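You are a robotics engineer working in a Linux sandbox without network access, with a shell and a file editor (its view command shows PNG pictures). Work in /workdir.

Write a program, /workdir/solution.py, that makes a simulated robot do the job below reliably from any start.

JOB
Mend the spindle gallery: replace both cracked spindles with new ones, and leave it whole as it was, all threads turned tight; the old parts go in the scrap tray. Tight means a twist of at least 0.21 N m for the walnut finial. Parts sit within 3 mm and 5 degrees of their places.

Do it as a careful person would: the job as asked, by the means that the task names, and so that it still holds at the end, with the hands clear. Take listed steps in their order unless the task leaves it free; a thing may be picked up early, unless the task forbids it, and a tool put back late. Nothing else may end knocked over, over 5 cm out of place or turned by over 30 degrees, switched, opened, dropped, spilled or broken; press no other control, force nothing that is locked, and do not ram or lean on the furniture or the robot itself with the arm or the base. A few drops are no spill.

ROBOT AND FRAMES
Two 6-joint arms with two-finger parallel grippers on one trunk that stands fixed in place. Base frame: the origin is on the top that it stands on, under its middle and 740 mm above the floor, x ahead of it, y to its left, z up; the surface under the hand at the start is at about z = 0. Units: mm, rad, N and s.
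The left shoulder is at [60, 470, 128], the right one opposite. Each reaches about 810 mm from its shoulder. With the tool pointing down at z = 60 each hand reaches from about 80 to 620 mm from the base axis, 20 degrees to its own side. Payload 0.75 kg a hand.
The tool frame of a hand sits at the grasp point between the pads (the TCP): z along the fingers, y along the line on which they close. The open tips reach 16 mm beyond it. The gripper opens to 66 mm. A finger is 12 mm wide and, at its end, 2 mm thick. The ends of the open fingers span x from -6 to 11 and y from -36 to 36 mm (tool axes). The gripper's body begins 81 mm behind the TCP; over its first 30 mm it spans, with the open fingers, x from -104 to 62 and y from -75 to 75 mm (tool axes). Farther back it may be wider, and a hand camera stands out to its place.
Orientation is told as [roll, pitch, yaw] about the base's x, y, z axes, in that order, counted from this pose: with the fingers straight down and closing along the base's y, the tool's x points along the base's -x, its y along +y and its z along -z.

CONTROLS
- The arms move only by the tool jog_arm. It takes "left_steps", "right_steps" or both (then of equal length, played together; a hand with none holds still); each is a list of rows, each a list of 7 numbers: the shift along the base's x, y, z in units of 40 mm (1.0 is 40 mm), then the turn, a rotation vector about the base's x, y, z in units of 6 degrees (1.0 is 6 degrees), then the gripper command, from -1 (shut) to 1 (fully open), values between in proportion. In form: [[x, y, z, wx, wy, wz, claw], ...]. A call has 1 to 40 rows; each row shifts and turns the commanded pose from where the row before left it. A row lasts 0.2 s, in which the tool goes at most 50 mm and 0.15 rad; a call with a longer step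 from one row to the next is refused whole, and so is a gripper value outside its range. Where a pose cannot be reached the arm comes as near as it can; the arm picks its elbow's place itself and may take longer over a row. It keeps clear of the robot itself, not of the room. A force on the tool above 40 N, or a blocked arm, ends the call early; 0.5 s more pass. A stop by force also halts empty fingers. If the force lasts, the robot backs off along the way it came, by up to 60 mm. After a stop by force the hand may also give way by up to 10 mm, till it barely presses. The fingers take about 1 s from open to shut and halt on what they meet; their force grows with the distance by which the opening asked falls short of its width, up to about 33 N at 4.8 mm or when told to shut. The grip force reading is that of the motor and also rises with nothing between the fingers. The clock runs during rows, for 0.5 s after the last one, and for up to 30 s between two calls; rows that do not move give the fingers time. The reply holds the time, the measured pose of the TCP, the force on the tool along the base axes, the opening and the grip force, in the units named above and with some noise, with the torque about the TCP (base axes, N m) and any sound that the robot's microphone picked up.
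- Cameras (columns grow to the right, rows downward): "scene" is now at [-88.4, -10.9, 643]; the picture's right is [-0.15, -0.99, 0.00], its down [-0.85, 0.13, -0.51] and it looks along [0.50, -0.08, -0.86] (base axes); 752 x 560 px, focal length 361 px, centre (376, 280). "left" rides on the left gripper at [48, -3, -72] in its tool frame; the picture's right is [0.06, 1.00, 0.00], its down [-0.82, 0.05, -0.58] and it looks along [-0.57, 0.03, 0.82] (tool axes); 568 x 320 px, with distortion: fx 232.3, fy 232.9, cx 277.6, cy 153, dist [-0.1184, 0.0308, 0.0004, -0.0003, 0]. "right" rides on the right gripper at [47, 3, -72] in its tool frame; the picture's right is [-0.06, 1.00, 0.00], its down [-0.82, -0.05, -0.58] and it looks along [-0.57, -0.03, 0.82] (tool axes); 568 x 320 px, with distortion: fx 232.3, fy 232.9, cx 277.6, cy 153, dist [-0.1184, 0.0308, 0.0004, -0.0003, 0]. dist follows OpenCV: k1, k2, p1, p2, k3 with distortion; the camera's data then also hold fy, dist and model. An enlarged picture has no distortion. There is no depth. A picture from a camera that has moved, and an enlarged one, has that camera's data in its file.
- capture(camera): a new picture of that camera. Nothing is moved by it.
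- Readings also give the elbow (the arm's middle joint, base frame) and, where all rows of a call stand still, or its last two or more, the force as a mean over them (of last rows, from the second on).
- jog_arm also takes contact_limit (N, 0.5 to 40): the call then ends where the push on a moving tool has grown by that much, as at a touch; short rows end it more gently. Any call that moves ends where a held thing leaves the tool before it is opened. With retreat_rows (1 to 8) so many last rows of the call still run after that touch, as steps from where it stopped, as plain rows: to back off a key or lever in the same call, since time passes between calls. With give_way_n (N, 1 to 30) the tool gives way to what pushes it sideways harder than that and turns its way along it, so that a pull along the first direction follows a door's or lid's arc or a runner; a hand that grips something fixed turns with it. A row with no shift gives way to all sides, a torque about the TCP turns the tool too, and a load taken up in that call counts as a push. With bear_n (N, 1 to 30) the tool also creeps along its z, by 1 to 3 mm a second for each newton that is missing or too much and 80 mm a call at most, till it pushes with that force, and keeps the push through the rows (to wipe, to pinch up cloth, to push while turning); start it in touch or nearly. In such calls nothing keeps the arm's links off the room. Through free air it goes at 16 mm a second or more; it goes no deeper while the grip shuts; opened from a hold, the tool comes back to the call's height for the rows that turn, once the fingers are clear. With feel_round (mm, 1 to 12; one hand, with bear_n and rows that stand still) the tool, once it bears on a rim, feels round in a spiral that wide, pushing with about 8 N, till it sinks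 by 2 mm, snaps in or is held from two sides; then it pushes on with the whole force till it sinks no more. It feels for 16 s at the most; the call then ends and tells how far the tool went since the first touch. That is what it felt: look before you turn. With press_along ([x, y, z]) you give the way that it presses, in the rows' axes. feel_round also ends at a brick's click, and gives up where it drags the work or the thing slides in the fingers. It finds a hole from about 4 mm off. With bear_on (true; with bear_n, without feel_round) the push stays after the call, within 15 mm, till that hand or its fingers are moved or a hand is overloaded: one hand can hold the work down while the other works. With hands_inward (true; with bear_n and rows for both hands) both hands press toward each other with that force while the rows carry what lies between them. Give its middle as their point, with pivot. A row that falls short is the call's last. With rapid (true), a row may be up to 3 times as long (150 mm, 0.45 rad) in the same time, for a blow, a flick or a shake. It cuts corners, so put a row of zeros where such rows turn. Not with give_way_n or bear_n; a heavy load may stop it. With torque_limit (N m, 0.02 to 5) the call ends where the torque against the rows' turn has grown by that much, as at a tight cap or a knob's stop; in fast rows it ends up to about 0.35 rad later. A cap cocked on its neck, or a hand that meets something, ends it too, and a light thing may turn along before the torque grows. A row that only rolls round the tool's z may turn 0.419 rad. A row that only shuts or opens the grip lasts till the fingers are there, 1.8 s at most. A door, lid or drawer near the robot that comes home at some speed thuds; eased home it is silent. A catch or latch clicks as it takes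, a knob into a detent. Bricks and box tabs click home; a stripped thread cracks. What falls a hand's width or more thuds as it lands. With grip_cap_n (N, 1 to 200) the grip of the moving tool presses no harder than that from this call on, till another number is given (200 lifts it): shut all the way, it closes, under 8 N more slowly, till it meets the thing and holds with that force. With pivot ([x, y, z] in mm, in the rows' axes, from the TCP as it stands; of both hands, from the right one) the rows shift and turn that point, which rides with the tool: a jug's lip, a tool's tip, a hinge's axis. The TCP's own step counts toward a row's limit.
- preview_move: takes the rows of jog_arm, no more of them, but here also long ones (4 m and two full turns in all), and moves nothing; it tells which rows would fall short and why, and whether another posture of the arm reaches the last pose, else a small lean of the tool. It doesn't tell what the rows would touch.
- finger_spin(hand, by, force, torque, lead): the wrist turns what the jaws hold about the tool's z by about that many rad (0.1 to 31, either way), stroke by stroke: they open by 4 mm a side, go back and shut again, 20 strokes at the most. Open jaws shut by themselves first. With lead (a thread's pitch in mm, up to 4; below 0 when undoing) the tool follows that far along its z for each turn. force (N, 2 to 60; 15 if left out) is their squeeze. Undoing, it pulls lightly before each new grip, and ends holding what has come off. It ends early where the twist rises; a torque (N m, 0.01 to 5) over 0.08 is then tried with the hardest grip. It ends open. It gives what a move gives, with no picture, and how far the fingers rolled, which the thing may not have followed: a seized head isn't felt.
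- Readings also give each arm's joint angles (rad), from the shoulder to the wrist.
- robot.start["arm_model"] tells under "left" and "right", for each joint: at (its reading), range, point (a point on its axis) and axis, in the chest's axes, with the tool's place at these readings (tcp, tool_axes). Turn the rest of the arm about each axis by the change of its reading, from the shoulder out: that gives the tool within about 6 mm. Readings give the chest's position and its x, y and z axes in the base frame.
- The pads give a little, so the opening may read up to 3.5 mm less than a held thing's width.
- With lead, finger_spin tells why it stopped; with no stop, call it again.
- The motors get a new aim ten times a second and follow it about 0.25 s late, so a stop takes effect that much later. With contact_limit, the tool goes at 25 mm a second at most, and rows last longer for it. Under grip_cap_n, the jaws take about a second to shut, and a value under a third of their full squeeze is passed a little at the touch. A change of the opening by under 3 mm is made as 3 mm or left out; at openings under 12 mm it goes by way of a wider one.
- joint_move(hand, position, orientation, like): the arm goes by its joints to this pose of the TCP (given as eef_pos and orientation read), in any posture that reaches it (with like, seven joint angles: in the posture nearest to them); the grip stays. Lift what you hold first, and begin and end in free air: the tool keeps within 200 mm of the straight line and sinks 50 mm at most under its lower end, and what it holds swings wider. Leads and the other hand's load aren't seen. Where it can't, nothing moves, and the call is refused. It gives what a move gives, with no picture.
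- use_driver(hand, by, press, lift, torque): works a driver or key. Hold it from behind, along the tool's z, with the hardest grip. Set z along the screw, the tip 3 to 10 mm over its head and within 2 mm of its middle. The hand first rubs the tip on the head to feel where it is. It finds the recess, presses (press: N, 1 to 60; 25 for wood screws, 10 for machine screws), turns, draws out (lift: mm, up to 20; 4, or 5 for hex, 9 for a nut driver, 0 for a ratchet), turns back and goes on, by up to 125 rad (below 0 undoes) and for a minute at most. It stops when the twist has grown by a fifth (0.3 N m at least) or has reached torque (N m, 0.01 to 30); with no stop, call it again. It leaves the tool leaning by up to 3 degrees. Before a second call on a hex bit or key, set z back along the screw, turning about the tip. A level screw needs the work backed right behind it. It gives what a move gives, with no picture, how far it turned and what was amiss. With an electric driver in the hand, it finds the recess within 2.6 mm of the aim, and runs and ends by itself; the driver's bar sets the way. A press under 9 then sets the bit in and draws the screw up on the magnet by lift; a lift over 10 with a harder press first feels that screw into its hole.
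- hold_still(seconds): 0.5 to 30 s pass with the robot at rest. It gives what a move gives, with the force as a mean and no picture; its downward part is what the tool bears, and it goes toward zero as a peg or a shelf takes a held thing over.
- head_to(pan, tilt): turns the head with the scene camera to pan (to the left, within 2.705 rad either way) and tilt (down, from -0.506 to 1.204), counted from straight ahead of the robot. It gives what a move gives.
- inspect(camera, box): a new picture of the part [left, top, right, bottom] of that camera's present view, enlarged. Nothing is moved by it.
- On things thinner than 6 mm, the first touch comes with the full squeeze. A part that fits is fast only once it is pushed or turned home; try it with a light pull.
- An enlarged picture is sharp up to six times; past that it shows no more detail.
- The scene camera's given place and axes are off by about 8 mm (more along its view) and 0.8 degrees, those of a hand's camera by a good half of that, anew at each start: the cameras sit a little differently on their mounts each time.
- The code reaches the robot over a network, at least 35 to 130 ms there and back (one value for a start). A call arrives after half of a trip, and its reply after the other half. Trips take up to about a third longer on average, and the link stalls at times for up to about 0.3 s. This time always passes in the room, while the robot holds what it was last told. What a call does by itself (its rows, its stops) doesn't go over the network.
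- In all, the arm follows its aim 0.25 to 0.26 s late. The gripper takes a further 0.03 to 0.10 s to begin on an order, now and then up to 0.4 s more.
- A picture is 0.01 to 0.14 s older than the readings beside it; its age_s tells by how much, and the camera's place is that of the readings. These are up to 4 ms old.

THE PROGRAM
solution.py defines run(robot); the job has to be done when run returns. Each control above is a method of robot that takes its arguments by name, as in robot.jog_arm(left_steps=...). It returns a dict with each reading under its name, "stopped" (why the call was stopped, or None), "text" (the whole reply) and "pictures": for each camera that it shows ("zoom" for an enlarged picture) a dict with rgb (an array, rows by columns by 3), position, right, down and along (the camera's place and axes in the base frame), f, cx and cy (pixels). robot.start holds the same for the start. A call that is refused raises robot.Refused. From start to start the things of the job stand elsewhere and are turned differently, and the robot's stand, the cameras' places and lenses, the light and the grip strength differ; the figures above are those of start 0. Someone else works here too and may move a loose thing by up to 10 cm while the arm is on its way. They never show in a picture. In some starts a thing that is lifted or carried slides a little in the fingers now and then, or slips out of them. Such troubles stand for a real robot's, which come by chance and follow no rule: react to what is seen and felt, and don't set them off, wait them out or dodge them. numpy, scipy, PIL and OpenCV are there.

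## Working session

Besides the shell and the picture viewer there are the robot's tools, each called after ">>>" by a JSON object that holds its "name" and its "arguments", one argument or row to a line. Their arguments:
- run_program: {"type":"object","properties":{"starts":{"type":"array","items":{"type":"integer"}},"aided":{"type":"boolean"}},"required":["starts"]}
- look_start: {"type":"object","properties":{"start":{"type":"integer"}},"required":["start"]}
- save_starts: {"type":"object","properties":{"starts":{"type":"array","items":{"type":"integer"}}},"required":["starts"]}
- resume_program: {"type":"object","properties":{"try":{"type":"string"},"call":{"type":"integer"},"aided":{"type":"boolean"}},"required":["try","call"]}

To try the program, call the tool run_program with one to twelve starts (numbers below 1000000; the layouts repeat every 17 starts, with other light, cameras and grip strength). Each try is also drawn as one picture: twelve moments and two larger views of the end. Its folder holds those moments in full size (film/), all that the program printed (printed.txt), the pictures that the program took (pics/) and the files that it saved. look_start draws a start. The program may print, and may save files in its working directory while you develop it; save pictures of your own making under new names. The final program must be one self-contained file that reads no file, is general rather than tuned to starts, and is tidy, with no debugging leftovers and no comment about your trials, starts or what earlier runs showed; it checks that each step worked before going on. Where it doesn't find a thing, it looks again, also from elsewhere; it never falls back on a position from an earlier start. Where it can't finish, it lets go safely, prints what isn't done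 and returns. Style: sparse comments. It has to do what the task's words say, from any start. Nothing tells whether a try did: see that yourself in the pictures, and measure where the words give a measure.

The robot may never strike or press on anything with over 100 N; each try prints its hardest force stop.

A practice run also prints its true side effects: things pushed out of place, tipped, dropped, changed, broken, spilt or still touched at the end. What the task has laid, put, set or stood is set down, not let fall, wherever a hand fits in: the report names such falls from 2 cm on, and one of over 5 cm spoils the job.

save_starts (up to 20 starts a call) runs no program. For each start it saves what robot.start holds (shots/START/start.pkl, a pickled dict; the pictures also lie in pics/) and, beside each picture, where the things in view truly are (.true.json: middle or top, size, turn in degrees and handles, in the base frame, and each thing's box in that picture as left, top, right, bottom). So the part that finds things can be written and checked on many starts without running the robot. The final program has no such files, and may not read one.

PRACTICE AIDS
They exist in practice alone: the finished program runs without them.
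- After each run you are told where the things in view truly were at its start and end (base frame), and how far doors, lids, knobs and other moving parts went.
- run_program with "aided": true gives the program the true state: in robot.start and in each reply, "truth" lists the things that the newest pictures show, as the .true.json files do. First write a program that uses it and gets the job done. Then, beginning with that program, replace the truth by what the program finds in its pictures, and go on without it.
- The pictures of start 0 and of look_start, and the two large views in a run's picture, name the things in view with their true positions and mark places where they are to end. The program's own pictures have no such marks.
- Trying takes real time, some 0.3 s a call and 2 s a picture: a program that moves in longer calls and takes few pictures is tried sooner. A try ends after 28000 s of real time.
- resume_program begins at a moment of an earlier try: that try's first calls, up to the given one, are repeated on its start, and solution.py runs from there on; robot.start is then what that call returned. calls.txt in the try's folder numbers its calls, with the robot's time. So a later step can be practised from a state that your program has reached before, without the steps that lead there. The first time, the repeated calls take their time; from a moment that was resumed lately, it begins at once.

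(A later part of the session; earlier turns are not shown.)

```bash
cd /workdir && cat src/c_arm.py src/d_find.py
```

```text
# ---------------------------------------------------------------- arms

JOINTS = [0, 1, 3, 4, 5, 6]
OPEN_WIDTH, WRIST_REACH = 66.0, 594.0
STIFFNESS = np.array([100, 95, 250, 45, 45, 10.0])


class Hand(Node):
    """The true tool frame. Its parameters are the errors of the joint readings."""

    def __init__(self, arm):
        super().__init__(arm.side + " hand")
        self.arm, self.error = arm, np.zeros(6)

    def basis(self):
        return self.arm.forward(self.arm.q + self.error, True)[1]

    def nudge(self, d):
        self.error = self.error + d
        self.T = self.arm.forward(self.arm.q + self.error)


class Arm:
    """One arm. Its poses are true ones: the readings, plus joint errors that the cameras measure.

    Each joint trails its command by a sag, plus or minus a friction band according to the way it moves.
    """

    def __init__(self, robot, side, belief):
        self.robot, self.side, self.belief = robot, side, belief
        start = robot.start
        model, chest = start["arm_model"][side], np.array(start["chest position"], float)
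        self.q0, self.limits = np.array(model["at"])[JOINTS], np.array(model["range"])[JOINTS]
        self.points, self.axes = np.array(model["point"])[JOINTS] + chest, unit(np.array(model["axis"])[JOINTS])
        self.tool0 = pose(model["tcp"] + chest, Rotation.from_matrix(np.array(model["tool_axes"]).T).as_matrix())
        self.shoulder = self.points[1]
        self.bias, self.friction = np.zeros(6), np.ones(6)
        self.doubt = np.tile(np.diag([0.005, 0.2]) ** 2, (6, 1, 1))
        self.claw, self.load = 1.0, 0.0
        self.hand, self.q = Hand(self), self.q0
        belief.loosen(self.hand, np.diag(np.array([1.0, 1.2, 1.5, 2.0, 2.0, 2.0]) * DEG) ** 2)
        self.take(start)
        self.command, self.adrift = self.aim(self.q), True
        self.lens = inv(self.read) @ camera_pose(start["pictures"][side])
        self.camera = Node(side + " camera", self.lens.copy(), parent=self.hand)
        belief.loosen(self.camera, spread(5, 0.45, 0.45))

    @property
    def error(self):
        return self.hand.error

    def forward(self, q, jacobian=False, links=6):
        T, axes, points = np.eye(4), [], []
        for a, p, d in zip(self.axes[:links], self.points, q - self.q0):
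            axes.append(T[:3, :3] @ a)
            points.append(apply(T, p))
            R = turn(a * d)
            T = T @ pose(p - R @ p, R)
        T = T @ self.tool0 if links == 6 else T
        if jacobian:
            return T, np.vstack([np.cross(axes, T[:3, 3] - points).T, np.transpose(axes)])
        return T

    def seed(self, T):
        """Joint angles near this pose, with the elbow up and the wrist unflipped."""
        d = T[:3, 3] - 200 * T[:3, 2] - self.shoulder
        azimuth = np.arctan2(d[1], d[0])
        x, y, z = T[:3, 2] @ turn(UP * azimuth)
        q = np.array([azimuth * self.axes[0, 2], 0.3, 1.2, 0, np.arctan2(-z, x), 0])
        F = self.forward(q, True)
        q[5] = F[1][3:, 5] @ rotvec(T[:3, :3] @ F[0][:3, :3].T)
        return q

    def inverse(self, T, q=None):
        q = self.seed(T) if q is None else q
        for _ in range(40):
            F, J = self.forward(q, True)
            e = np.r_[T[:3, 3] - F[:3, 3], 200 * rotvec(T[:3, :3] @ F[:3, :3].T)]
            if np.abs(e).max() < 0.005:
                break
            J[3:] *= 200
            d = np.linalg.solve(J.T @ J + 4 * np.eye(6), J.T @ e)
            q = q + d * min(1, 0.4 / np.abs(d).max())
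        return q

    def solve(self, T):
        """The joint readings for this pose, or None if it is not comfortably within reach."""
        if np.linalg.norm(T[:3, 3] - 200 * T[:3, 2] - self.shoulder) > WRIST_REACH:
            return None
        q = self.inverse(T)
        if np.linalg.norm(self.forward(q)[:3, 3] - T[:3, 3]) > 1:
            return None
        q = q - self.error
        q[5] = wrap(q[5])
        return q if self.margin(q) > 0.05 else None

    def margin(self, q):
        """How far the nearest joint is from a limit or from an awkward posture."""
        return min((q - self.limits[:, 0]).min(), (self.limits[:, 1] - q).min(), q[1] + 0.7, q[2] - 0.15, q[4] - 0.15)

    def azimuth(self, p):
        return np.arctan2(p[1] - self.shoulder[1], p[0] - self.shoulder[0])

    def parts(self, q=None, width=None):
        """Point clouds of the hand's parts, the forearm and the upper arm."""
        q = (self.q if q is None else q) + self.error
        T = self.forward(q)
        elbow = self.forward(q, links=2)
        ends = [apply(T, [0, 0, -200]), apply(elbow, self.points[2]), self.shoulder + 0.0]
        ends[2] = 0.4 * ends[1] + 0.6 * ends[2]
        ball = 45 * np.vstack([np.eye(3), -np.eye(3)])
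        links = [(np.linspace(a, b, 7)[:, None] + ball).reshape(-1, 3) for a, b in zip(ends, ends[1:])]
        return [apply(T, P) for P in hand_parts(round(self.width if width is None else width))] + links

    def take(self, reply):
        s = self.side
        R = Rotation.from_euler("xyz", reply[s + "_orientation"]).as_matrix() @ np.diag([-1.0, 1, -1])
        self.read = pose(reply[s + "_eef_pos"], R)
        q = self.inverse(self.read, np.array(reply[s + "_joint angles"])[JOINTS])
        moved = np.abs(q - self.q)
        self.belief.loosen(self.hand, np.diag(0.003 ** 2 * (moved + moved[1:3].sum()) + 0.0005 ** 2))
        self.q, self.width = q, reply[s + "_width"]
        self.force = np.array(reply.get(s + "_mean force", reply[s + "_force"]))
        self.torque = np.array(reply[s + "_torque"])
        self.hand.T = self.forward(self.q + self.error)

    def lag(self, q):
        """Each joint's sag under gravity and its friction band, in rad, and the Jacobian."""
        T, J = self.forward(q, True)
        hand = np.cross(J[3:].T, 200 * T[:3, 2])[:, 2] / 100
        wrist = J[2] / 100 - hand
        camera = np.cross(J[3:].T, T[:3, 0])[:, 2]
        sag = [0, 5.4, 1.5, 0, 0, 0] * wrist + [0, 1.8, 0.3, 3, 1.8, 0] * hand + [0, 2.5, -2, -2, -2, 0] * camera
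        band = np.array([1.7, 5.8 + 3.0 * abs(wrist[1] + 0.35 * hand[1]), 4.3, 1.8, 4.5, 1.2])
        return sag * 1e-3, band * 1e-3, J

    def aim(self, q, way=0.0, push=(0, 0, 0)):
        """The command under which the joints, moving that way, read q while the hand pushes with that force."""
        sag, band, J = self.lag(q)
        return self.forward(q + sag + way * band * self.friction + self.bias + J[:3].T @ (push + UP * self.load) / 1000 / STIFFNESS)

    def anchor(self):
        """Make the command exactly known again, in free air."""
        if self.adrift:
            self.command = self.aim(self.q)
            angles = Rotation.from_matrix(self.command[:3, :3] @ np.diag([-1.0, 1, -1])).as_euler("xyz")
            try:
                self.take(self.robot.joint_move(hand=self.side, position=self.command[:3, 3].tolist(),
                                                orientation=angles.tolist(), like=np.insert(self.q, 2, 0).tolist()))
                self.adrift = False
            except self.robot.Refused:
                pass

    def rows_to(self, T):
        d, w = T[:3, 3] - self.command[:3, 3], rotvec(T[:3, :3] @ self.command[:3, :3].T)
        n = int(max(1, np.ceil(np.linalg.norm(d) / 48), np.ceil(np.linalg.norm(w) / 0.145)))
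        self.command = T
        return [[*(d / n / 40), *(w / n / (6 * DEG)), self.claw]] * n

    def still(self, count):
        return [[0] * 6 + [self.claw]] * count

    def jog(self, rows, **options):
        """Gives the reason for a stop, or None."""
        for i in range(0, len(rows), 40):
            reply = self.robot.jog_arm(**{self.side + "_steps": rows[i:i + 40]}, **options)
            self.take(reply)
            if reply["stopped"]:
                self.command = self.read if "now the measured one" in reply["stopped"] else self.aim(self.q)
                self.adrift = True
                break
        return reply["stopped"]

    def play(self, path, push=(0, 0, 0), learn=True, **options):
        """Run through these joint readings, leading each joint by its friction; then let the friction go slack."""
        rows, last, way, before = [], self.q, np.zeros(6), self.q
        for q in path:
            going = (np.sign(q - last) == way) | (np.abs(q - last) > 0.0012)
            way, last = np.where(going, np.sign(q - last), way), np.where(going, q, last)
            rows += self.rows_to(self.aim(last, way, push))
        rows += self.still(3)
        rows += self.rows_to(self.aim(last, 0.0, push))
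        stopped = self.jog(rows + self.still(1), **options)
        self.doubt += np.diag([0.0007, 0.01]) ** 2 + np.diag([0.003, 0.02]) ** 2 * np.abs(self.q - before).sum()
        if learn and not stopped:
            self.learn(last, way)
        return stopped

    def learn(self, q, way):
        """Correct each joint's offset and friction by how far it ended from q, moving that way."""
        band = self.lag(q)[1]
        for j in np.flatnonzero(way):
            h = np.array([1.0, way[j] * band[j]])
            gain = self.doubt[j] @ h / (h @ self.doubt[j] @ h + 0.002 ** 2)
            bias, friction = np.array([self.bias[j], self.friction[j]]) + gain * (q[j] - self.q[j])
            self.bias[j], self.friction[j] = np.clip(bias, -0.03, 0.03), np.clip(friction, 0.4, 2.0)
            self.doubt[j] -= np.outer(gain, h @ self.doubt[j])

    def line(self, A, B, q, step, last_step):
        """Joint readings along a straight line, slowing down at its end."""
        d = B[:3, 3] - A[:3, 3]
        w = rotvec(B[:3, :3] @ A[:3, :3].T)
        length = max(np.linalg.norm(d), 300 * np.linalg.norm(w), 1e-6)
        left, size = [0.0], min(step, last_step)
        while left[-1] + 1.3 * size < length:
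            left.append(left[-1] + size)
            size = min(step, size * 1.7)
        path = []
        for s in 1 - np.array(left[::-1]) / length:
            q = self.inverse(pose(A[:3, 3] + s * d, turn(s * w) @ A[:3, :3]), q + self.error) - self.error
            path.append(q)
        return path

    def move(self, *goals, step=12.0, **options):
        path, A = [self.q], self.hand.T
        for B in goals:
            path += self.line(A, B, path[-1], step, 2.0 if B is goals[-1] else step / 2)
            A = B
        return self.play(path[1:], **options)

    def swing(self, *goals, **options):
        """Through these joint readings on straight lines in joint space."""
        path = [self.q]
        for q in goals:
            a = path[-1]
            n = max(1, int(np.ceil((np.abs(q - a) / [0.07, 0.07, 0.1, 0.11, 0.11, 0.12]).max())))
            s = np.arange(1, n + 1) / n if q is not goals[-1] else np.r_[np.arange(1, n) / n, 1 - 0.45 / n, 1 - 0.15 / n, 1]
            path += [a + k * (q - a) for k in s]
        return self.play(path[1:], **options)

    def home(self, T, tolerance=0.7, step=6.0):
        """Go to T, and correct by the readings till the hand is that near."""
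        for _ in range(6):
            miss = self.hand.at - T[:3, 3]
            if np.hypot(*miss[:2]) < tolerance and abs(miss[2]) < 1.5 * tolerance + 0.3 and \
                    np.linalg.norm(rotvec(self.hand.T[:3, :3] @ T[:3, :3].T)) < 0.008 * tolerance + 0.002:
                break
            stopped = self.move(T, step=step)
            if stopped:
                raise Trouble(f"the {self.side} hand was stopped: {stopped}")

    def press(self, force):
        """Bear down with this force where the hand stands, through the joints' own softness."""
        goal, start = self.aim(self.q, 0.0, -UP * force), self.command
        d, w = goal[:3, 3] - start[:3, 3], rotvec(goal[:3, :3] @ start[:3, :3].T)
        rows = [self.rows_to(pose(start[:3, 3] + k * d, turn(k * w) @ start[:3, :3]))[0] for k in np.arange(1, 6) / 5]
        return self.jog(rows + self.still(1))

    def roll(self, angle, step=0.14, **options):
        """Turn about the tool's z."""
        n = int(np.ceil(abs(angle) / step))
        z = self.command[:3, 2]
        self.command = self.command @ pose(yaw=angle)
        return self.jog([[0, 0, 0, *(z * angle / n / (6 * DEG)), self.claw]] * n + self.still(2), **options)

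    def grip(self, width, **options):
        """Ask for this opening; 0 shuts."""
        self.claw = float(np.clip(2 * width / OPEN_WIDTH - 1, -1, 1))
        self.jog(self.still(2), **options)
        return self.width


# ---------------------------------------------------------------- the bench

class Bench:
    """What stands where, kept up to date by the cameras; and the arms' ways between those things."""

    def __init__(self, robot):
        self.robot, self.belief = robot, Belief()
        self.arms = self.left, self.right = [Arm(robot, side, self.belief) for side in ("left", "right")]
        self.head = Node("head")
        self.eye = Node("scene camera", parent=self.head)
        self.belief.loosen(self.eye, spread(9, 0.9, 0.9))
        self.stand = Node("stand", shapes=STAND)
        self.base = Node("gallery", shapes=BASE)
        self.rail = Node("handrail", pose(UP * RAIL_SEAT), RAIL, self.base)
        self.finial = Node("finial", pose(UP * RAIL_TOP), FINIAL, self.base)
        self.spindles = {x: Node("spindle", pose((x, 0, BASE_TOP - TENON)), SPINDLE, self.base) for x in SLOTS}
        self.holder, self.tray = Node("holder", shapes=HOLDER), Node("scrap tray", shapes=TRAY)
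        self.leaflet = Node("leaflet", shapes=LEAFLET)
        self.parts = [self.rail, self.finial, *self.spindles.values()]
        self.placed = [self.stand]

    def group(self, thing):
        """The thing with all that rides on it."""
        return [thing] + [p for p in self.parts if thing in p.chain()[1:]]

    def things(self):
        known = self.placed + [arm.hand for arm in self.arms]
        return self.placed + [p for p in self.parts if p.chain()[-1] in known and p not in self.placed]

    def held(self, arm):
        return [p for p in self.parts if p.parent is arm.hand]

    # ------------------------------------------------------------ seeing

    def view(self, arm=None, around=None, pic=None):
        """A picture from this hand's camera, or else the scene camera; enlarged around some points."""
        name, camera = (arm.side, arm.camera) if arm else ("scene", self.eye)
        if around is not None:
            whole = arm.whole if arm else self.whole
            uv = whole.project(around)
            low, high = np.clip(uv.min(0), 0, whole.size), np.clip(uv.max(0), 0, whole.size)
            half = whole.size / 2 * np.clip(((high - low) / whole.size).max(), 1 / 6, 1)
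            middle = np.clip((low + high) / 2, half, whole.size - half)
            box = [int(v) for v in np.r_[middle - half, middle + half].round()]
            pic = self.robot.inspect(camera=name, box=box)["pictures"]["zoom"]
            nominal = arm.read @ arm.lens if arm else self.head.T
            camera = Node("zoom", inv(nominal) @ camera_pose(pic), parent=camera)
        elif pic is None:
            pic = self.robot.capture(camera=name)["pictures"][name]
        view = View(pic, camera)
        if around is None and not arm:
            self.head.T, self.whole = camera_pose(pic), view
        for other in self.arms:
            if other is not arm:
                for P in other.parts():
                    view.cover_hull(P)
        for side in (1, -1) if arm else ():
            near, far = (view.project(apply(arm.hand.T, finger_corners(arm.width, side, n))) for n in (38, 60))
            out = unit(view.project(apply(arm.hand.T, [0, 60 * side, -10])) - view.project(apply(arm.hand.T, [0, 0, -10])))
            down = unit(far[4] - near[3])
            view.cover(np.vstack([near[0] + 3000 * out + 600 * down, near[:4], far[4], far[4] + 3000 * down]))
        return view

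    def fit(self, views, things, least=0.6, coarse=True):
        """Fit the things to the views; undo it, and give None, unless that share of their edges is found."""
        saved = self.belief.save()
        fit = Fit(self.belief, views, things, [t for t in self.things() if t is not self.stand], coarse)
        count, share = fit.support()
        if count >= 20 and share >= least:
            return fit
        self.belief.restore(saved)
        return None

    def find_fingers(self, arm, pic):
        """Measure where the hand's camera sits, from the fingertips in its picture."""
        arm.whole = View(pic, arm.camera)
        tips = Node("fingers", None, [Wire(finger_corners(arm.width, side)) for side in (1, -1)], arm.hand)
        return self.fit([arm.whole], [tips], 0.8)

    def search(self, thing, view, patch, colour, centres, yaws, least=0.6):
        """Find a thing that stands on the bench anywhere among these places."""
        start, old = self.belief.save(), thing.T
        best, best_score = None, 0.0
        for T in sweep(view, patch, colour, centres, yaws):
            thing.T = T
            self.belief.reset(thing, flat(12, 4))
            fit = self.fit([view], self.group(thing), least)
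            score = fit.support()[1] if fit else 0.0
            if score > best_score:
                best, best_score = self.belief.save(), score
            self.belief.restore(start)
            if score > 0.85:
                break
        thing.T = old
        if best:
            self.belief.restore(best)
            self.placed = [t for t in self.placed if t is not thing] + [thing]
        return best is not None

    # ------------------------------------------------------------ moving

    def clearance(self, arm, q, width=None, ignore=()):
        """Least distance of the arm, and of what it holds, from everything else."""
        held = [top for part in self.held(arm) for top in self.group(part)]
        T = arm.forward(q + arm.error) @ inv(arm.hand.T)
        P = np.vstack(arm.parts(q, width) + [apply(T @ p.world, surface(p)) for p in held if p not in ignore])
        other = self.left if arm is self.right else self.right
        gap = min(P[:, 2].min() + (10 if ignore else 0), cdist(P, np.vstack(other.parts())).min() - 10)
        for thing in self.things():
            if thing not in held and thing not in ignore:
                near = P if thing is self.stand else P[np.linalg.norm(P - thing.at, axis=1) < radius(thing) + min(gap, 60)]
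                gap = min(gap, thing.distance(near).min(initial=np.inf))
        return min(gap, 60.0)

    def route_gap(self, arm, route):
        """By how much a route through these joint readings keeps the wanted distance, or fails to."""
        path = np.vstack([np.linspace(a, b, int((np.abs(b - a) / [0.03, 0.03, 0.04, 0.08, 0.08, 0.12]).max()) + 2)
                          for a, b in zip(route, route[1:])])
        far = [np.abs(path - q) @ [400, 400, 300, 100, 150, 50] for q in (route[0], route[-1])]
        ends = [self.clearance(arm, q) for q in (route[0], route[-1])]
        wanted = np.minimum(30, np.minimum(*(e - 2 + 0.15 * d for e, d in zip(ends, far))))
        worst = np.inf
        for i in np.random.default_rng(0).permutation(len(path)):
            worst = min(worst, self.clearance(arm, path[i]) - wanted[i])
            if worst < -15:
                break
        return worst

    def travel(self, arm, T):
        """Take the hand to a pose in free air, over whatever is in the way."""
        goal = arm.solve(T)
        if goal is None:
            raise Trouble(f"the {arm.side} hand cannot reach {T[:3, 3].round()}")
        rng = np.random.default_rng(0)
        best, best_gap = None, -np.inf
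        for n in range(60):
            route = [arm.q, goal]
            if n:
                rise = 0.12 * n if n < 4 else rng.uniform(0.05, 0.6)
                vias = [q + [0, -rise, 0.45 * rise, 0, 0, 0] + (n >= 4) * rng.normal(0, 0.12, 6) for q in route]
                vias[0][5], vias[1][5] = arm.q[5], goal[5]
                if min(arm.margin(q) for q in vias) < min(0, arm.margin(arm.q)):
                    continue
                route = [arm.q, *vias, goal]
            gap = self.route_gap(arm, route)
            if gap > best_gap:
                best, best_gap = route, gap
            if gap >= 0:
                break
        if best_gap < -15:
            raise Trouble(f"the {arm.side} hand has no free way to {T[:3, 3].round()}")
        stopped = arm.swing(*best[1:])
        if stopped:
            raise Trouble(f"the {arm.side} arm was stopped on its way: {stopped}")
        arm.anchor()

    def park(self, arm):
        side = np.sign(arm.shoulder[1])
        T = tool_pose([320, 430 * side, 300], -0.2 * side)
        if np.linalg.norm(arm.hand.at - T[:3, 3]) > 30:
            self.travel(arm, T)


def surface(thing):
    """Points on a part that a hand carries."""
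    shape = thing.shapes[0]
    if isinstance(shape, Box):
        return shape.c + shape.h * grid(np.linspace(-1, 1, 21), (-1, 1), (-1, 1))
    return np.array([r * heading(a) + z * UP for r, z in shape.rz for a in np.arange(6) * np.pi / 3])


def radius(thing):
    """A sphere of this size about the thing's origin holds it."""
    return {"spindle": 120, "finial": 40, "leaflet": 360}.get(thing.name, 180)
```

```bash
cd /workdir && cat src/e_hand.py
```

```text
# ---------------------------------------------------------------- handling

WEIGHT = {"finial": 0.15, "handrail": 1.2, "spindle": 0.15, "gallery": 4.6}
PAD_MIDDLE = 2.5


def in_fingers(part, shift, tilt, twist=0.0):
    """Covariance of a held part that may shift, and turn about the grasp point."""
    lever = np.eye(6)
    lever[:3, 3:] = np.cross(np.eye(3), part.T[:3, 3]).T
    return lever @ np.diag(np.array([shift, 0.5, shift, 0.5 * DEG, tilt * DEG, twist * DEG]) ** 2) @ lever.T


def grasp_at(p, yaw, lean=0.0):
    return tool_pose(p, yaw, lean) @ pose([-PAD_MIDDLE, 0, 0])


def upright_at(part, p, yaw):
    """The tool pose, with this yaw, that holds a round part upright at p."""
    back = inv(part.T)
    return pose(p, yaw=yaw - tool_yaw(back)) @ back


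def turns(first, step=15):
    """All yaws, the nearest to the first one first."""
    return [first + a * DEG for a in sorted(range(-180, 180, step), key=abs)]


class Handler(Bench):
    """Looking, taking and placing."""

    def look(self, arm, thing, zoom=None, least=0.5):
        """Measure a thing, and what the hand holds, with the hand's camera."""
        root = thing.chain()[-1]
        things = [t for t in self.group(root) if t.shapes]
        things += [p for p in self.held(arm) if p not in things]
        views = [self.view(arm)] + ([] if zoom is None else [self.view(arm, zoom)])
        for doubt in (flat(0.3, 0.1), flat(7, 3)):
            saved = self.belief.save()
            if root in self.placed:
                self.belief.loosen(root, doubt)
            fit = self.fit(views, things, least)
            if fit:
                return fit
            self.belief.restore(saved)
        return None

    def find(self, arm, thing, zoom=None):
        if not self.look(arm, thing, zoom):
            raise Trouble(f"the {thing.name} is not where it was")

    def above(self, arm, T, height):
        """T raised by this height, leaning outward as much as the reach needs."""
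        axis = np.cross(heading(arm.azimuth(T[:3, 3])), UP)
        for lean in np.arange(0, 30, 3) * DEG:
            high = pose(T[:3, 3] + UP * height, turn(axis * lean) @ T[:3, :3])
            if arm.solve(high) is not None:
                break
        return high

    def choose(self, arm, options, tool, width, ignore, rise=25.0, enough=10.0):
        """The first option whose tool pose is within reach and has room; else the one with the most room."""
        best, most = None, 1.0
        for option in options:
            T = tool(*option)
            q = arm.solve(T)
            if q is not None and abs(q[5]) < 2.8 and arm.solve(shifted(T, UP * rise)) is not None:
                room = self.clearance(arm, q, width, ignore)
                if room >= enough:
                    return option
                if room > most:
                    best, most = option, room
        return best

    def settle(self, arm, thing, goal, tolerance, zoom=None):
        """Correct the hand till the camera sees it at the pose that goal() gives."""
        for _ in range(3):
            self.find(arm, thing, zoom)
            miss = arm.hand.at - goal()[:3, 3]
            arm.home(goal(), tolerance)
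            print("   miss", miss, arm.hand.at - goal()[:3, 3])
            if np.linalg.norm(miss) < 3 * tolerance:
                break

    def reach_for(self, arm, part, grasp, width, tolerance=1.0, rise=30.0):
        arm.grip(width)
        self.travel(arm, self.above(arm, grasp(), 65))
        self.find(arm, part)
        arm.home(self.above(arm, grasp(), rise), 2.0)
        arm.move(grasp(), step=5.0)
        self.settle(arm, part, grasp, tolerance)

    def shut_on(self, arm, part, size):
        width = arm.grip(0)
        if not size - 5 < width < size + 2:
            raise Trouble(f"the fingers closed to {width:.0f} mm at the {part.name}")

    def own(self, arm, part):
        """From now on the part rides in this hand."""
        root = part.chain()[-1]
        if root in self.placed:
            self.belief.loosen(root, flat(1, 0.5))
        part.attach(arm.hand)
        self.placed = [t for t in self.placed if t is not part]
        self.belief.reset(part, in_fingers(part, 1.0, 1.5, 0.7 * (part is self.rail)))
        arm.load = WEIGHT[part.name]

    def disown(self, arm, part, parent, T):
        part.parent, part.T, arm.load = parent, T, 0.0
        self.belief.fix(part)
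        if parent is None:
            self.placed = self.placed + [part]
        self.belief.loosen(part.chain()[-1], flat(1.5, 0.7 * (part is not self.finial or parent is not None)))

    def lift(self, arm, height):
        arm.move(shifted(arm.hand.T, UP * min(height, 30)), *[self.above(arm, arm.hand.T, height)] * (height > 30),
                 step=3.0, learn=False)

    def room_map(self, heights, things):
        """For places on the bench, the distance to the things that reach up to these heights."""
        xs, ys = np.arange(-100, 700, 5.0), np.arange(-600, 600, 5.0)
        cells = grid(xs, ys, [0.0])
        gaps = np.min([t.distance(cells + UP * z) for t in things for z in heights], axis=0)
        room = 5 * cv2.distanceTransform((gaps > 3).reshape(len(xs), -1).astype(np.uint8), cv2.DIST_L2, 5)
        return lambda P: View.read(room, np.stack([P[..., 1] - ys[0], P[..., 0] - xs[0]], -1) / 5)

    def free_spots(self, arm, part, reserved=()):
        """Poses for a part on bare bench top within this arm's reach, the best first."""
        things = [t for t in self.placed if t is not part] + list(reserved)
        low, tall = self.room_map((5, 20), things), self.room_map((80, 125), things)
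        long = part is self.rail
        foot = grid(np.linspace(-150, 150, 21), (-16, 16), [0.0]) if long else np.zeros((0, 3))
        foot = np.vstack([foot, grid((-20, 20), (-40, 0, 40), [0.0])])
        body = grid(np.linspace(-85, 85, 5), np.linspace(-75, 75, 5), [0.0])
        centres = grid(np.arange(70, 520, 10.0), np.arange(-420, 420, 10.0), [0.0])
        reach = np.linalg.norm((centres - arm.shoulder)[:, :2], axis=1)
        centres = centres[(reach > 220) & (reach < 500)]
        found = []
        for yaw in np.arange(0, 180, 10) * DEG:
            P, Q = (centres[:, None] + apply(pose(yaw=yaw), points) for points in (foot, body))
            room = np.minimum(low(P).min(1), tall(Q).min(1) + 5)
            uv = self.plain.project(P)
            bare = (self.plain.read(self.bare, uv) * self.plain.sees(uv)).mean(1)
            cost = 0.3 * np.linalg.norm(centres - self.base.at, axis=1) - 6 * np.minimum(room, 45) - 600 * bare
            found += [(c, p, yaw) for c, p, r, g in zip(cost, centres, room, bare) if r > 14 and g > 0.6]
        return [pose(p, yaw=yaw) for _, p, yaw in sorted(found, key=lambda f: f[0])[:30]]

    def put_aside(self, arm, part, width, reserved=()):
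        options = [(spot @ pose(yaw=k * np.pi),) for spot in self.free_spots(arm, part, reserved) for k in (0, 1)]
        spot = self.choose(arm, options, lambda T: T @ inv(part.T), width, [part])
        if spot is None:
            raise Trouble(f"there is no free place for the {part.name}")
        spot = spot[0]
        print("   spot", spot[:3, 3], yaw_of(spot) / DEG)
        self.travel(arm, shifted(spot @ inv(part.T), UP * 35))
        self.belief.loosen(part, in_fingers(part, 2, 2))
        self.fit([self.view(arm)], [part])
        T = spot @ inv(part.T)
        arm.home(shifted(T, UP * 10), 1.5)
        arm.move(shifted(T, -UP * 3), step=2.0, learn=False)
        print("   down", part.at)
        if part.at[2] > 4:
            raise Trouble(f"the {part.name} does not come down on the bench")
        rest = pose(part.at * [1, 1, 0], yaw=yaw_of(part.world))
        arm.press(0)
        arm.grip(width)
        self.disown(arm, part, None, rest)
        self.lift(arm, 45)
        self.look(arm, part)
```

```bash
cd /workdir && cat src/f_job.py; cat dev/x7.py dev/hooks.py
```

```text
# ---------------------------------------------------------------- the job

FINIAL_GRIP, RAIL_GRIP, COLLAR_GRIP, BELLY = 22.5, 20.0, 104.0, 58.0
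ROLL_LIMIT, THREAD_LENGTH, TIGHT = 2.7, 7.3, 0.33


class Repair(Handler):
    def survey(self):
        for arm in self.arms:
            self.find_fingers(arm, self.robot.start["pictures"][arm.side])
        for arm in self.arms:
            self.park(arm)
        view = self.plain = self.view()
        self.bare = view.tint("grey")
        centres, yaws = grid(np.arange(80, 560, 5.0), np.arange(-450, 450, 5.0), [0.0]), np.arange(-180, 0, 4) * DEG
        self.search(self.base, view, rectangle(300, 32, RAIL_TOP), "wood", centres, yaws)
        self.search(self.holder, view, rectangle(184, 96, HOLDER_TOP), "wood", centres, yaws + np.pi / 2)
        self.search(self.tray, view, rectangle(130, 190, 30), "red", centres, yaws)
        self.search(self.leaflet, view, LEAFLET_FACE, "pale", grid(np.arange(380, 760, 8.0), np.arange(-250, 250, 8.0), [0.0]),
                    np.arange(-135, -45, 3) * DEG)
        self.fit([self.gallery_view()], self.group(self.base))
        self.find_spares()

    def gallery_view(self):
        return self.view(around=apply(self.base.world, grid((-160, 160), (-50, 50), (0, 180))))

    def find_spares(self):
        view = self.view(around=apply(self.holder.world, grid((-100, 100), (-50, 50), (0, 130))))
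        self.fit([view], [self.holder])
        spares = [Node("spindle", pose((x, y, HOLDER_TOP - TENON)), SPINDLE, self.holder) for x, y in HOLDER_SLOTS]
        shares = []
        for spare in spares:
            outline = Outline(view, [spare])
            offset, clear = outline.search(view.project(outline.placed(outline.P)), 2.0)
            shares.append(((np.abs(offset) < 2.0) & (clear > 0.25)).sum() / max(40, len(offset)))
        print("   spares", np.array(shares))
        self.spares = [spares[i] for i in np.argsort(shares)[-2:]]
        self.parts += self.spares
        self.fit([view], self.group(self.holder))

    def find_cracked(self):
        """The slots of the two spindles that are greyer than the others."""
        view = self.gallery_view()
        self.fit([view], self.group(self.base))
        warmth = {}
        for x, spindle in self.spindles.items():
            P = apply(spindle.world, grid((-3, 0, 3), (-3, 0, 3), np.arange(30, 112, 6.0)))
            uv = view.project(P)
            seen = view.sees(uv) & ~hidden(P, view.camera.at, [t for t in self.things() if t is not spindle])
            r, _, b = view.read(view.smooth, uv[seen]).T + 4
            warmth[x] = np.median(np.log(r / b))
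        print("   warmth", np.array(list(warmth.values())))
        return sorted(warmth, key=warmth.get)[:2]

    # ------------------------------------------------------------ the finial

    def finial_grasp(self, arm, roll, offset=0.0):
        T = tool_pose(self.finial.at + UP * FINIAL_GRIP, arm.azimuth(self.finial.at))
        q = arm.solve(T)
        if q is None:
            raise Trouble("the finial is out of reach")
        return T @ pose(yaw=roll - q[5]) @ pose([-offset, 0, 0])

    def finial_height(self):
        return apply(inv(self.base.world), self.finial.at)[2] - RAIL_TOP

    def regrip(self, arm, roll, offset=0.0):
        """Let go of the finial on its stud, and take it again with the wrist at this angle."""
        if arm.claw < 0:
            arm.press(0)
            arm.grip(52)
        arm.roll(roll - arm.q[5], 0.4)
        self.belief.loosen(self.finial, spread(0, 0, 0, 1.0))
        self.belief.loosen(self.base, flat(1.0, 1.0))
        self.settle(arm, self.finial, lambda: self.finial_grasp(arm, roll, offset), 0.8)
        self.shut_on(arm, self.finial, 33)

    def comes_off(self, arm):
        """Pull a little, and see whether the finial leaves the gallery behind."""
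        finial, base = self.finial, self.base
        arm.press(0)
        self.belief.loosen(finial, spread(0, 0, 0, 1.0))
        self.belief.loosen(base, flat(1.0, 1.0))
        self.find(arm, base)
        before, start, saved = self.finial_height(), arm.hand.T, self.belief.save()
        self.own(arm, finial)
        self.lift(arm, 7)
        rise = arm.hand.at[2] - start[2, 3]
        base.T = shifted(base.T, UP * rise / 2)
        self.belief.loosen(base, spread(1, 0.5, 1, 4))
        self.belief.loosen(finial, spread(0, 0, 0, 2))
        self.find(arm, base)
        print("   pull", before, self.finial_height(), rise, base.at)
        if self.finial_height() > before + 3 and base.at[2] < 2:
            base.T = pose(base.at * [1, 1, 0], yaw=yaw_of(base.T))
            self.belief.reset(base, flat(1.5, 0.5))
            return True
        arm.load = 0.0
        arm.move(shifted(start, -UP), step=2.0, learn=False)
        self.belief.restore(saved)
        return False

    def unscrew(self, arm):
        self.reach_for(arm, self.finial, lambda: self.finial_grasp(arm, 0, 2.5), 55)
        self.shut_on(arm, self.finial, 33)
        arm.press(5)
        for _ in range(5):
            arm.roll(-0.2, 0.05)
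        for _ in range(16):
            self.regrip(arm, ROLL_LIMIT)
            height = self.finial_height()
            arm.press(3.5)
            arm.roll(-ROLL_LIMIT - arm.q[5], 0.3, torque_limit=0.2)
            print("stroke height %.2f" % height, self.base.at, yaw_of(self.base.T) / DEG, arm.torque)
            if height > 5.5 and self.comes_off(arm):
                return
        raise Trouble("the finial does not come off")

    def take_finial(self, arm):
        part = self.finial
        yaw, = self.choose(arm, [(y,) for y in turns(arm.azimuth(part.at))],
                           lambda y: tool_pose(part.at + UP * FINIAL_GRIP, y), 55, [part])
        self.reach_for(arm, part, lambda: tool_pose(part.at + UP * FINIAL_GRIP, yaw), 55, 0.6)
        self.shut_on(arm, part, 33)
        self.own(arm, part)
        self.lift(arm, 40)

    def start_thread(self, arm):
        part = self.finial

        def over(height):
            p = apply(self.base.world, UP * (RAIL_TOP + height))
            T = upright_at(part, p, arm.azimuth(p))
            return upright_at(part, p, arm.azimuth(p) + ROLL_LIMIT + arm.solve(T)[5])

        self.travel(arm, self.above(arm, over(10) @ pose([-30, 0, 0]), 30))
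        self.look(arm, self.base)
        arm.move(over(14))
        self.settle(arm, self.base, lambda: over(13), 0.5)
        truth(self.robot, "base", "finial")
        arm.move(over(THREAD_LENGTH - 3), step=1.5, learn=False)
        self.look(arm, self.base)
        print("   on stud", apply(inv(self.base.world), part.at), part.T[:3, 3]); truth(self.robot, "base", "finial")
        arm.press(3.5)
        arm.roll(ROLL_LIMIT - arm.q[5], 0.2, torque_limit=0.2)
        self.look(arm, self.base)
        print("   turned", apply(inv(self.base.world), part.at), part.T[:3, 3], arm.torque); truth(self.robot, "base", "finial")
        self.disown(arm, part, self.base, pose(UP * (RAIL_TOP + self.finial_height())))

    def run_down(self, arm):
        for _ in range(12):
            self.regrip(arm, -ROLL_LIMIT)
            height = self.finial_height()
            arm.press(3.5)
            stopped = arm.roll(ROLL_LIMIT - arm.q[5], 0.25 if height > 2 else 0.1, torque_limit=0.15)
            print("stroke height %.2f" % height, self.base.at, yaw_of(self.base.T) / DEG, arm.torque, arm.q[5]); truth(self.robot, "base", "finial")
            if stopped:
                return

    def tighten(self, arm):
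        self.regrip(arm, 0.0, PAD_MIDDLE)
        arm.press(4.5)
        for _ in range(40):
            arm.roll(0.05, 0.05)
            print("   q5 %.2f" % arm.q[5], arm.torque, arm.width, [t["yaw"] for t in self.robot.truth or [] if "finial" in t["name"] or "base" in t["name"]])
            if arm.torque[2] > TIGHT:
                break
        arm.roll(-0.03)
        arm.press(0)
        arm.grip(60)
        self.lift(arm, 45)

    # ------------------------------------------------------------ the handrail

    def take_rail(self, arm):
        rail = self.rail

        def grasp(k):
            return grasp_at(rail.at + UP * RAIL_GRIP, yaw_of(rail.world) + k * np.pi)

        ends = sorted((0, 1), key=lambda k: abs(wrap(yaw_of(rail.world) + k * np.pi - arm.azimuth(rail.at))))
        k, = self.choose(arm, [(k,) for k in ends], grasp, 55, self.group(rail.chain()[-1]))
        self.reach_for(arm, rail, lambda: grasp(k), 55, 0.8)
        self.shut_on(arm, rail, 32)
        self.own(arm, rail)
        self.lift(arm, 42)

    def seat_rail(self, arm):
        rail = self.rail

        def over(height, k, aside=0.0):
            return self.base.world @ pose([0, aside, RAIL_SEAT + height], yaw=k * np.pi) @ inv(rail.T)

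        k = min((0, 1), key=lambda k: abs(wrap(tool_yaw(over(0, k)) - arm.azimuth(self.base.at))))
        aside = 60 * np.sign(apply(inv(self.base.world), arm.shoulder)[1])
        self.travel(arm, self.above(arm, over(30, k, aside), 20))
        self.look(arm, self.base)
        arm.move(self.above(arm, over(30, k), 12), over(33, k))
        for _ in range(2):
            arm.home(over(32, k), 0.5)
            self.fit([self.view(arm), self.gallery_view()], self.group(self.base) + [rail])
            print("   over", apply(inv(self.base.world), rail.at), wrap(yaw_of(rail.world) - yaw_of(self.base.world), np.pi) / DEG, tilt_of(rail.world) / DEG)
        arm.home(over(32, k), 0.5)
        truth(self.robot, "base", "handrail")
        for height in (14, -3):
            arm.move(over(height, k), step=1.5, learn=False)
            self.belief.loosen(rail, in_fingers(rail, 1, 1, 0.3))
            self.belief.loosen(self.base, flat(1, 0.3))
            self.fit([self.view(arm), self.gallery_view()], self.group(self.base) + [rail])
            print("   down", apply(inv(self.base.world), rail.at), wrap(yaw_of(rail.world) - yaw_of(self.base.world), np.pi) / DEG, tilt_of(rail.world) / DEG)
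            truth(self.robot, "base", "handrail")
        arm.press(0)
        arm.grip(55)
        self.disown(arm, rail, self.base, pose(UP * RAIL_SEAT, yaw=k * np.pi))
        self.lift(arm, 45)

    # ------------------------------------------------------------ the spindles

    def slot_grasp(self, x, ignore):
        """The yaw and lean with which the left hand works at this slot."""
        p = apply(self.base.world, [x, 0, BASE_TOP - TENON + COLLAR_GRIP])
        options = [(yaw, lean * DEG) for lean in (0, 10, 20, 30) for yaw in turns(self.left.azimuth(p), 10)]
        return self.choose(self.left, options, lambda *o: grasp_at(p, *o), 36, ignore, 30, 9)

    def take_spindle(self, arm, part, yaw, lean):
        self.reach_for(arm, part, lambda: grasp_at(apply(part.world, UP * COLLAR_GRIP), yaw, lean), 36, 0.8, 35)
        self.shut_on(arm, part, 18)
        self.own(arm, part)
        self.lift(arm, 40)

    def hand_over(self, part):
        """The left hand holds the spindle out aslant, and the right hand takes it across its middle."""
        left, right = self.arms
        back = inv(part.T)

        def held_out(p, yaw, slant):
            T = pose(p, turn(UP * yaw) @ turn([0, -slant, 0])) @ pose(-UP * BELLY)
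            return T @ pose(yaw=-tool_yaw(back)) @ back

        def across(T, yaw):
            z = unit(np.cross(T[:3, 2], np.cross(T[:3, 2], UP)))
            x = T[:3, 2] * -1
            return pose(apply(T, UP * (BELLY - 4)) - 4 * z, np.array([x, np.cross(z, x), z]).T) @ pose([-PAD_MIDDLE, 0, 0])

        options = [((x, y, z), -np.pi / 2, slant * DEG) for z in (240, 290) for x in (250, 200, 320) for y in (-40, 20, -100) for slant in (45, 35)]
        options = [o for o in options if right.solve(across(held_out(*o) @ part.T, o[1])) is not None]
        option = self.choose(left, options, held_out, 18, (), 0, 30)
        print("   meet", option)
        self.travel(left, held_out(*option))
        right.grip(60)

        def grasp(short=0.0):
            return across(part.world, option[1]) @ pose(-UP * short)

        self.travel(right, grasp(70))
        self.look(right, part)
        right.move(grasp(25))
        self.look(right, part)
        right.move(grasp(), step=5)
        self.settle(right, part, grasp, 1.5)
        self.shut_on(right, part, 19)
        left.grip(45)
        self.own(right, part)
        left.load = 0.0
        left.move(shifted(left.hand.T, part.world[:3, 2] * 45), step=6)
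        self.look(right, part)

    def scrap(self, part, across):
        arm = self.right

        def lying(k, height=0.0):
            T = self.tray.world @ pose([across, 0, 13.5 + height], yaw=np.pi / 2 + k * np.pi) @ pose(R=turn([0, np.pi / 2, 0])) @ pose(-UP * BELLY)
            return min((T @ pose(yaw=a) @ inv(part.T) for a in np.arange(360) * DEG), key=lambda F: F[2, 2])

        ends = sorted((0, 1), key=lambda k: abs(wrap(tool_yaw(lying(k)) - arm.azimuth(self.tray.at))))
        k, = self.choose(arm, [(k,) for k in ends], lying, 34, [part])
        self.travel(arm, lying(k, 70))
        self.look(arm, self.tray)
        arm.home(lying(k, 12), 2.0)
        arm.move(lying(k, -2), step=2, learn=False)
        print("   down", apply(inv(self.tray.world), apply(part.world, UP * BELLY))); truth(self.robot, "crack")
        arm.press(0)
        arm.grip(34)
        self.disown(arm, part, self.tray, inv(self.tray.world) @ part.world)
        self.lift(arm, 60)

    def insert(self, part, x, yaw):
        arm = self.left

        def over(height):
            return upright_at(part, apply(self.base.world, [x, 0, BASE_TOP + height]), yaw)

        self.travel(arm, self.above(arm, over(0), 45))
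        self.look(arm, self.base, apply(part.world, grid((-30, 30), (-30, 30), (-40, 40))))
        arm.move(over(20), over(4))
        self.settle(arm, self.base, lambda: over(3), 0.5, apply(part.world, grid((-45, 45), (-45, 45), (0, 20))))
        truth(self.robot, "base", "oak spindle")
        arm.move(over(-TENON - 3), step=1.5, learn=False)
        self.belief.loosen(part, in_fingers(part, 2, 2))
        self.look(arm, self.base)
        print("   in slot", apply(inv(self.base.world), part.at), tilt_of(part.world) / DEG)
        arm.press(0)
        arm.grip(36)
        self.disown(arm, part, self.base, pose([x, 0, BASE_TOP - TENON]))
        self.spindles[x] = part
        self.lift(arm, 45)

def stage1(b):
    b.survey(); f=b.finial
    a=b.main=min(b.arms,key=lambda a:np.linalg.norm(a.shoulder-f.at))
    b.unscrew(a); b.lift(a,15)
    b.put_aside(a,f,50,[Node('ghost',b.free_spots(a,b.rail)[0],RAIL)])
    b.take_rail(a); b.put_aside(a,b.rail,55); b.park(a)
    b.cracked=b.find_cracked(); print(b.cracked)
    checkpoint(b,'1')
def stage2(b):
    for x,side in zip(b.cracked,(-28,28)):
        old=b.spindles[x]; g=b.slot_grasp(x,[old]); print('grasp',np.array(g)/DEG)
        b.take_spindle(b.left,old,*g); b.hand_over(old); b.park(b.left); b.scrap(old,side); b.park(b.right)
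    checkpoint(b,'2')
def stage3(b):
    for x,new in zip(b.cracked,b.spares):
        yaw,lean=b.slot_grasp(x,[])
        p=apply(new.world,UP*COLLAR_GRIP)
        y,=b.choose(b.left,[(y,) for y in turns(b.left.azimuth(p))],lambda y:grasp_at(p,y,lean),36,[new])
        b.take_spindle(b.left,new,y,lean); b.insert(new,x,yaw)
    b.park(b.left)
    checkpoint(b,'3')
def stage4(b):
    b.take_rail(b.main); b.seat_rail(b.main)
    checkpoint(b,'4')
def stage5(b):
    a=b.main
    b.take_finial(a); b.start_thread(a); b.run_down(a); checkpoint(b,'5'); b.tighten(a); b.park(a)
def run(robot):
    robot=Spy(robot); b=Repair(robot)
    for s in (stage1,stage2,stage3,stage4,stage5): s(b)


# ---- development hooks
import pickle, time
np.set_printoptions(precision=2, suppress=True, linewidth=220)
_N=[0]; _T0=time.process_time()
def _draw(view,things,blockers):
    im=view.rgb.copy(); im[view.blind]=im[view.blind]*0.7+np.array([0,0,60]); sc=1.5 if im.shape[1]<700 else 1.14
    im=cv2.resize(im,None,fx=sc,fy=sc,interpolation=cv2.INTER_CUBIC)
    o=Outline(view,things,blockers,5); uv=view.project(o.placed(o.P)); r,c=o.search(uv,1.0)
    for p,a,b in zip(uv,r,c):
        cv2.circle(im,tuple((((p+.5)*sc-.5)*16).round().astype(int)),12,(0,255,0) if abs(a)<1.2 and b>.25 else (255,0,255),-1,cv2.LINE_AA,4)
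    return im
_init=Fit.__init__
def _fit(self,belief,views,things,blockers=(),coarse=True):
    _init(self,belief,views,things,blockers,coarse); _N[0]+=1
    names=sorted({t.name for t in things})
    print('  fit',_N[0],[v.camera.chain()[v.camera.name=='zoom'].name[:5]+'z'*(v.camera.name=='zoom') for v in views],' '.join('%s %d/%.2f'%(n[:7],*self.support(*[t for t in things if t.name==n])) for n in names),'z %.1f'%self.surprise)
    for k,v in enumerate(views):
        im=_draw(v,things,blockers); cv2.putText(im,'%d'%_N[0],(5,22),0,.8,(255,255,0),2); cv2.imwrite('fit%03d_%d.jpg'%(_N[0],k),im[...,::-1])
Fit.__init__=_fit
def _short(r,side):
    return '%s F%s M%s w%.1f g%.0f t%.0f'%(np.array(r[side+'_eef_pos']),np.array(r[side+'_force']),np.array(r[side+'_torque']),r[side+'_width'],r[side+'_finger_force'],r['t'])
class Spy:
    def __init__(self,robot): self._r=robot; self.start=robot.start; self.Refused=robot.Refused; self.n=0; self.truth=robot.start.get('truth')
    def __getattr__(self,name):
        f=getattr(self._r,name)
        def g(**k):
            r=f(**k); self.n+=1
            if r.get('truth'): self.truth=r['truth']
            opts={a:b for a,b in k.items() if not a.endswith('steps')}
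            if name not in('capture','inspect') and ((opts and name!='joint_move') or r['stopped'] or 'sound' in r['text'] or 'heard' in r['text']):
                side=k.get('hand') or ('left' if 'left_steps' in k else 'right')
                print(' #%d'%self.n,name,opts,_short(r,side),'|',r['stopped'],'|',[l for l in r['text'].split('\n') if not l.startswith(('left_','right_','t:','chest','head pan'))])
            return r
        return g
def truth(robot,*names):
    for t in robot.truth or []:
        if 'centre' in t and any(n in t['name'] for n in names): print('    TRUE',t['name'],t['centre'],t['yaw'],t['tilt'])
def show(n):
    T=n.world; print('    est ',n.name,T[:3,3],'yaw %.1f tilt %.1f'%(yaw_of(T)/DEG,tilt_of(T)/DEG))
import io
class _P(pickle.Pickler):
    def persistent_id(self,o):
        if isinstance(o,Spy): return ('robot',)
        if isinstance(o,type) and globals().get(o.__name__) is o and o.__module__==Spy.__module__: return ('class',o.__name__)
def checkpoint(b,name):
    for v in [b.whole,b.plain]+[a.whole for a in b.arms]: v._relief={}
    with open('ck_%s.pkl'%name,'wb') as f: _P(f).dump((b,b.robot.n,_N[0]))
    print('CHECKPOINT',name,'call',b.robot.n)
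def resume(robot,path):
    class U(pickle.Unpickler):
        def persistent_load(self,p): return robot if p[0]=='robot' else globals()[p[1]]
    b,robot.n,_N[0]=U(open('/workdir/runs/'+path,'rb')).load(); return b
VERBOSE=[False]
_play=Arm.play
def play(self,path,*a,**k):
    r=_play(self,path,*a,**k)
    if VERBOSE[0]:
        print('      play n%d dq'%len(path),((self.q-path[-1])*1e3).round(1),'dx',(self.forward(self.q)[:3,3]-self.forward(path[-1])[:3,3]).round(1),'bias',(self.bias*1e3).round(1),'fr',self.friction.round(2))
    return r
Arm.play=play
```

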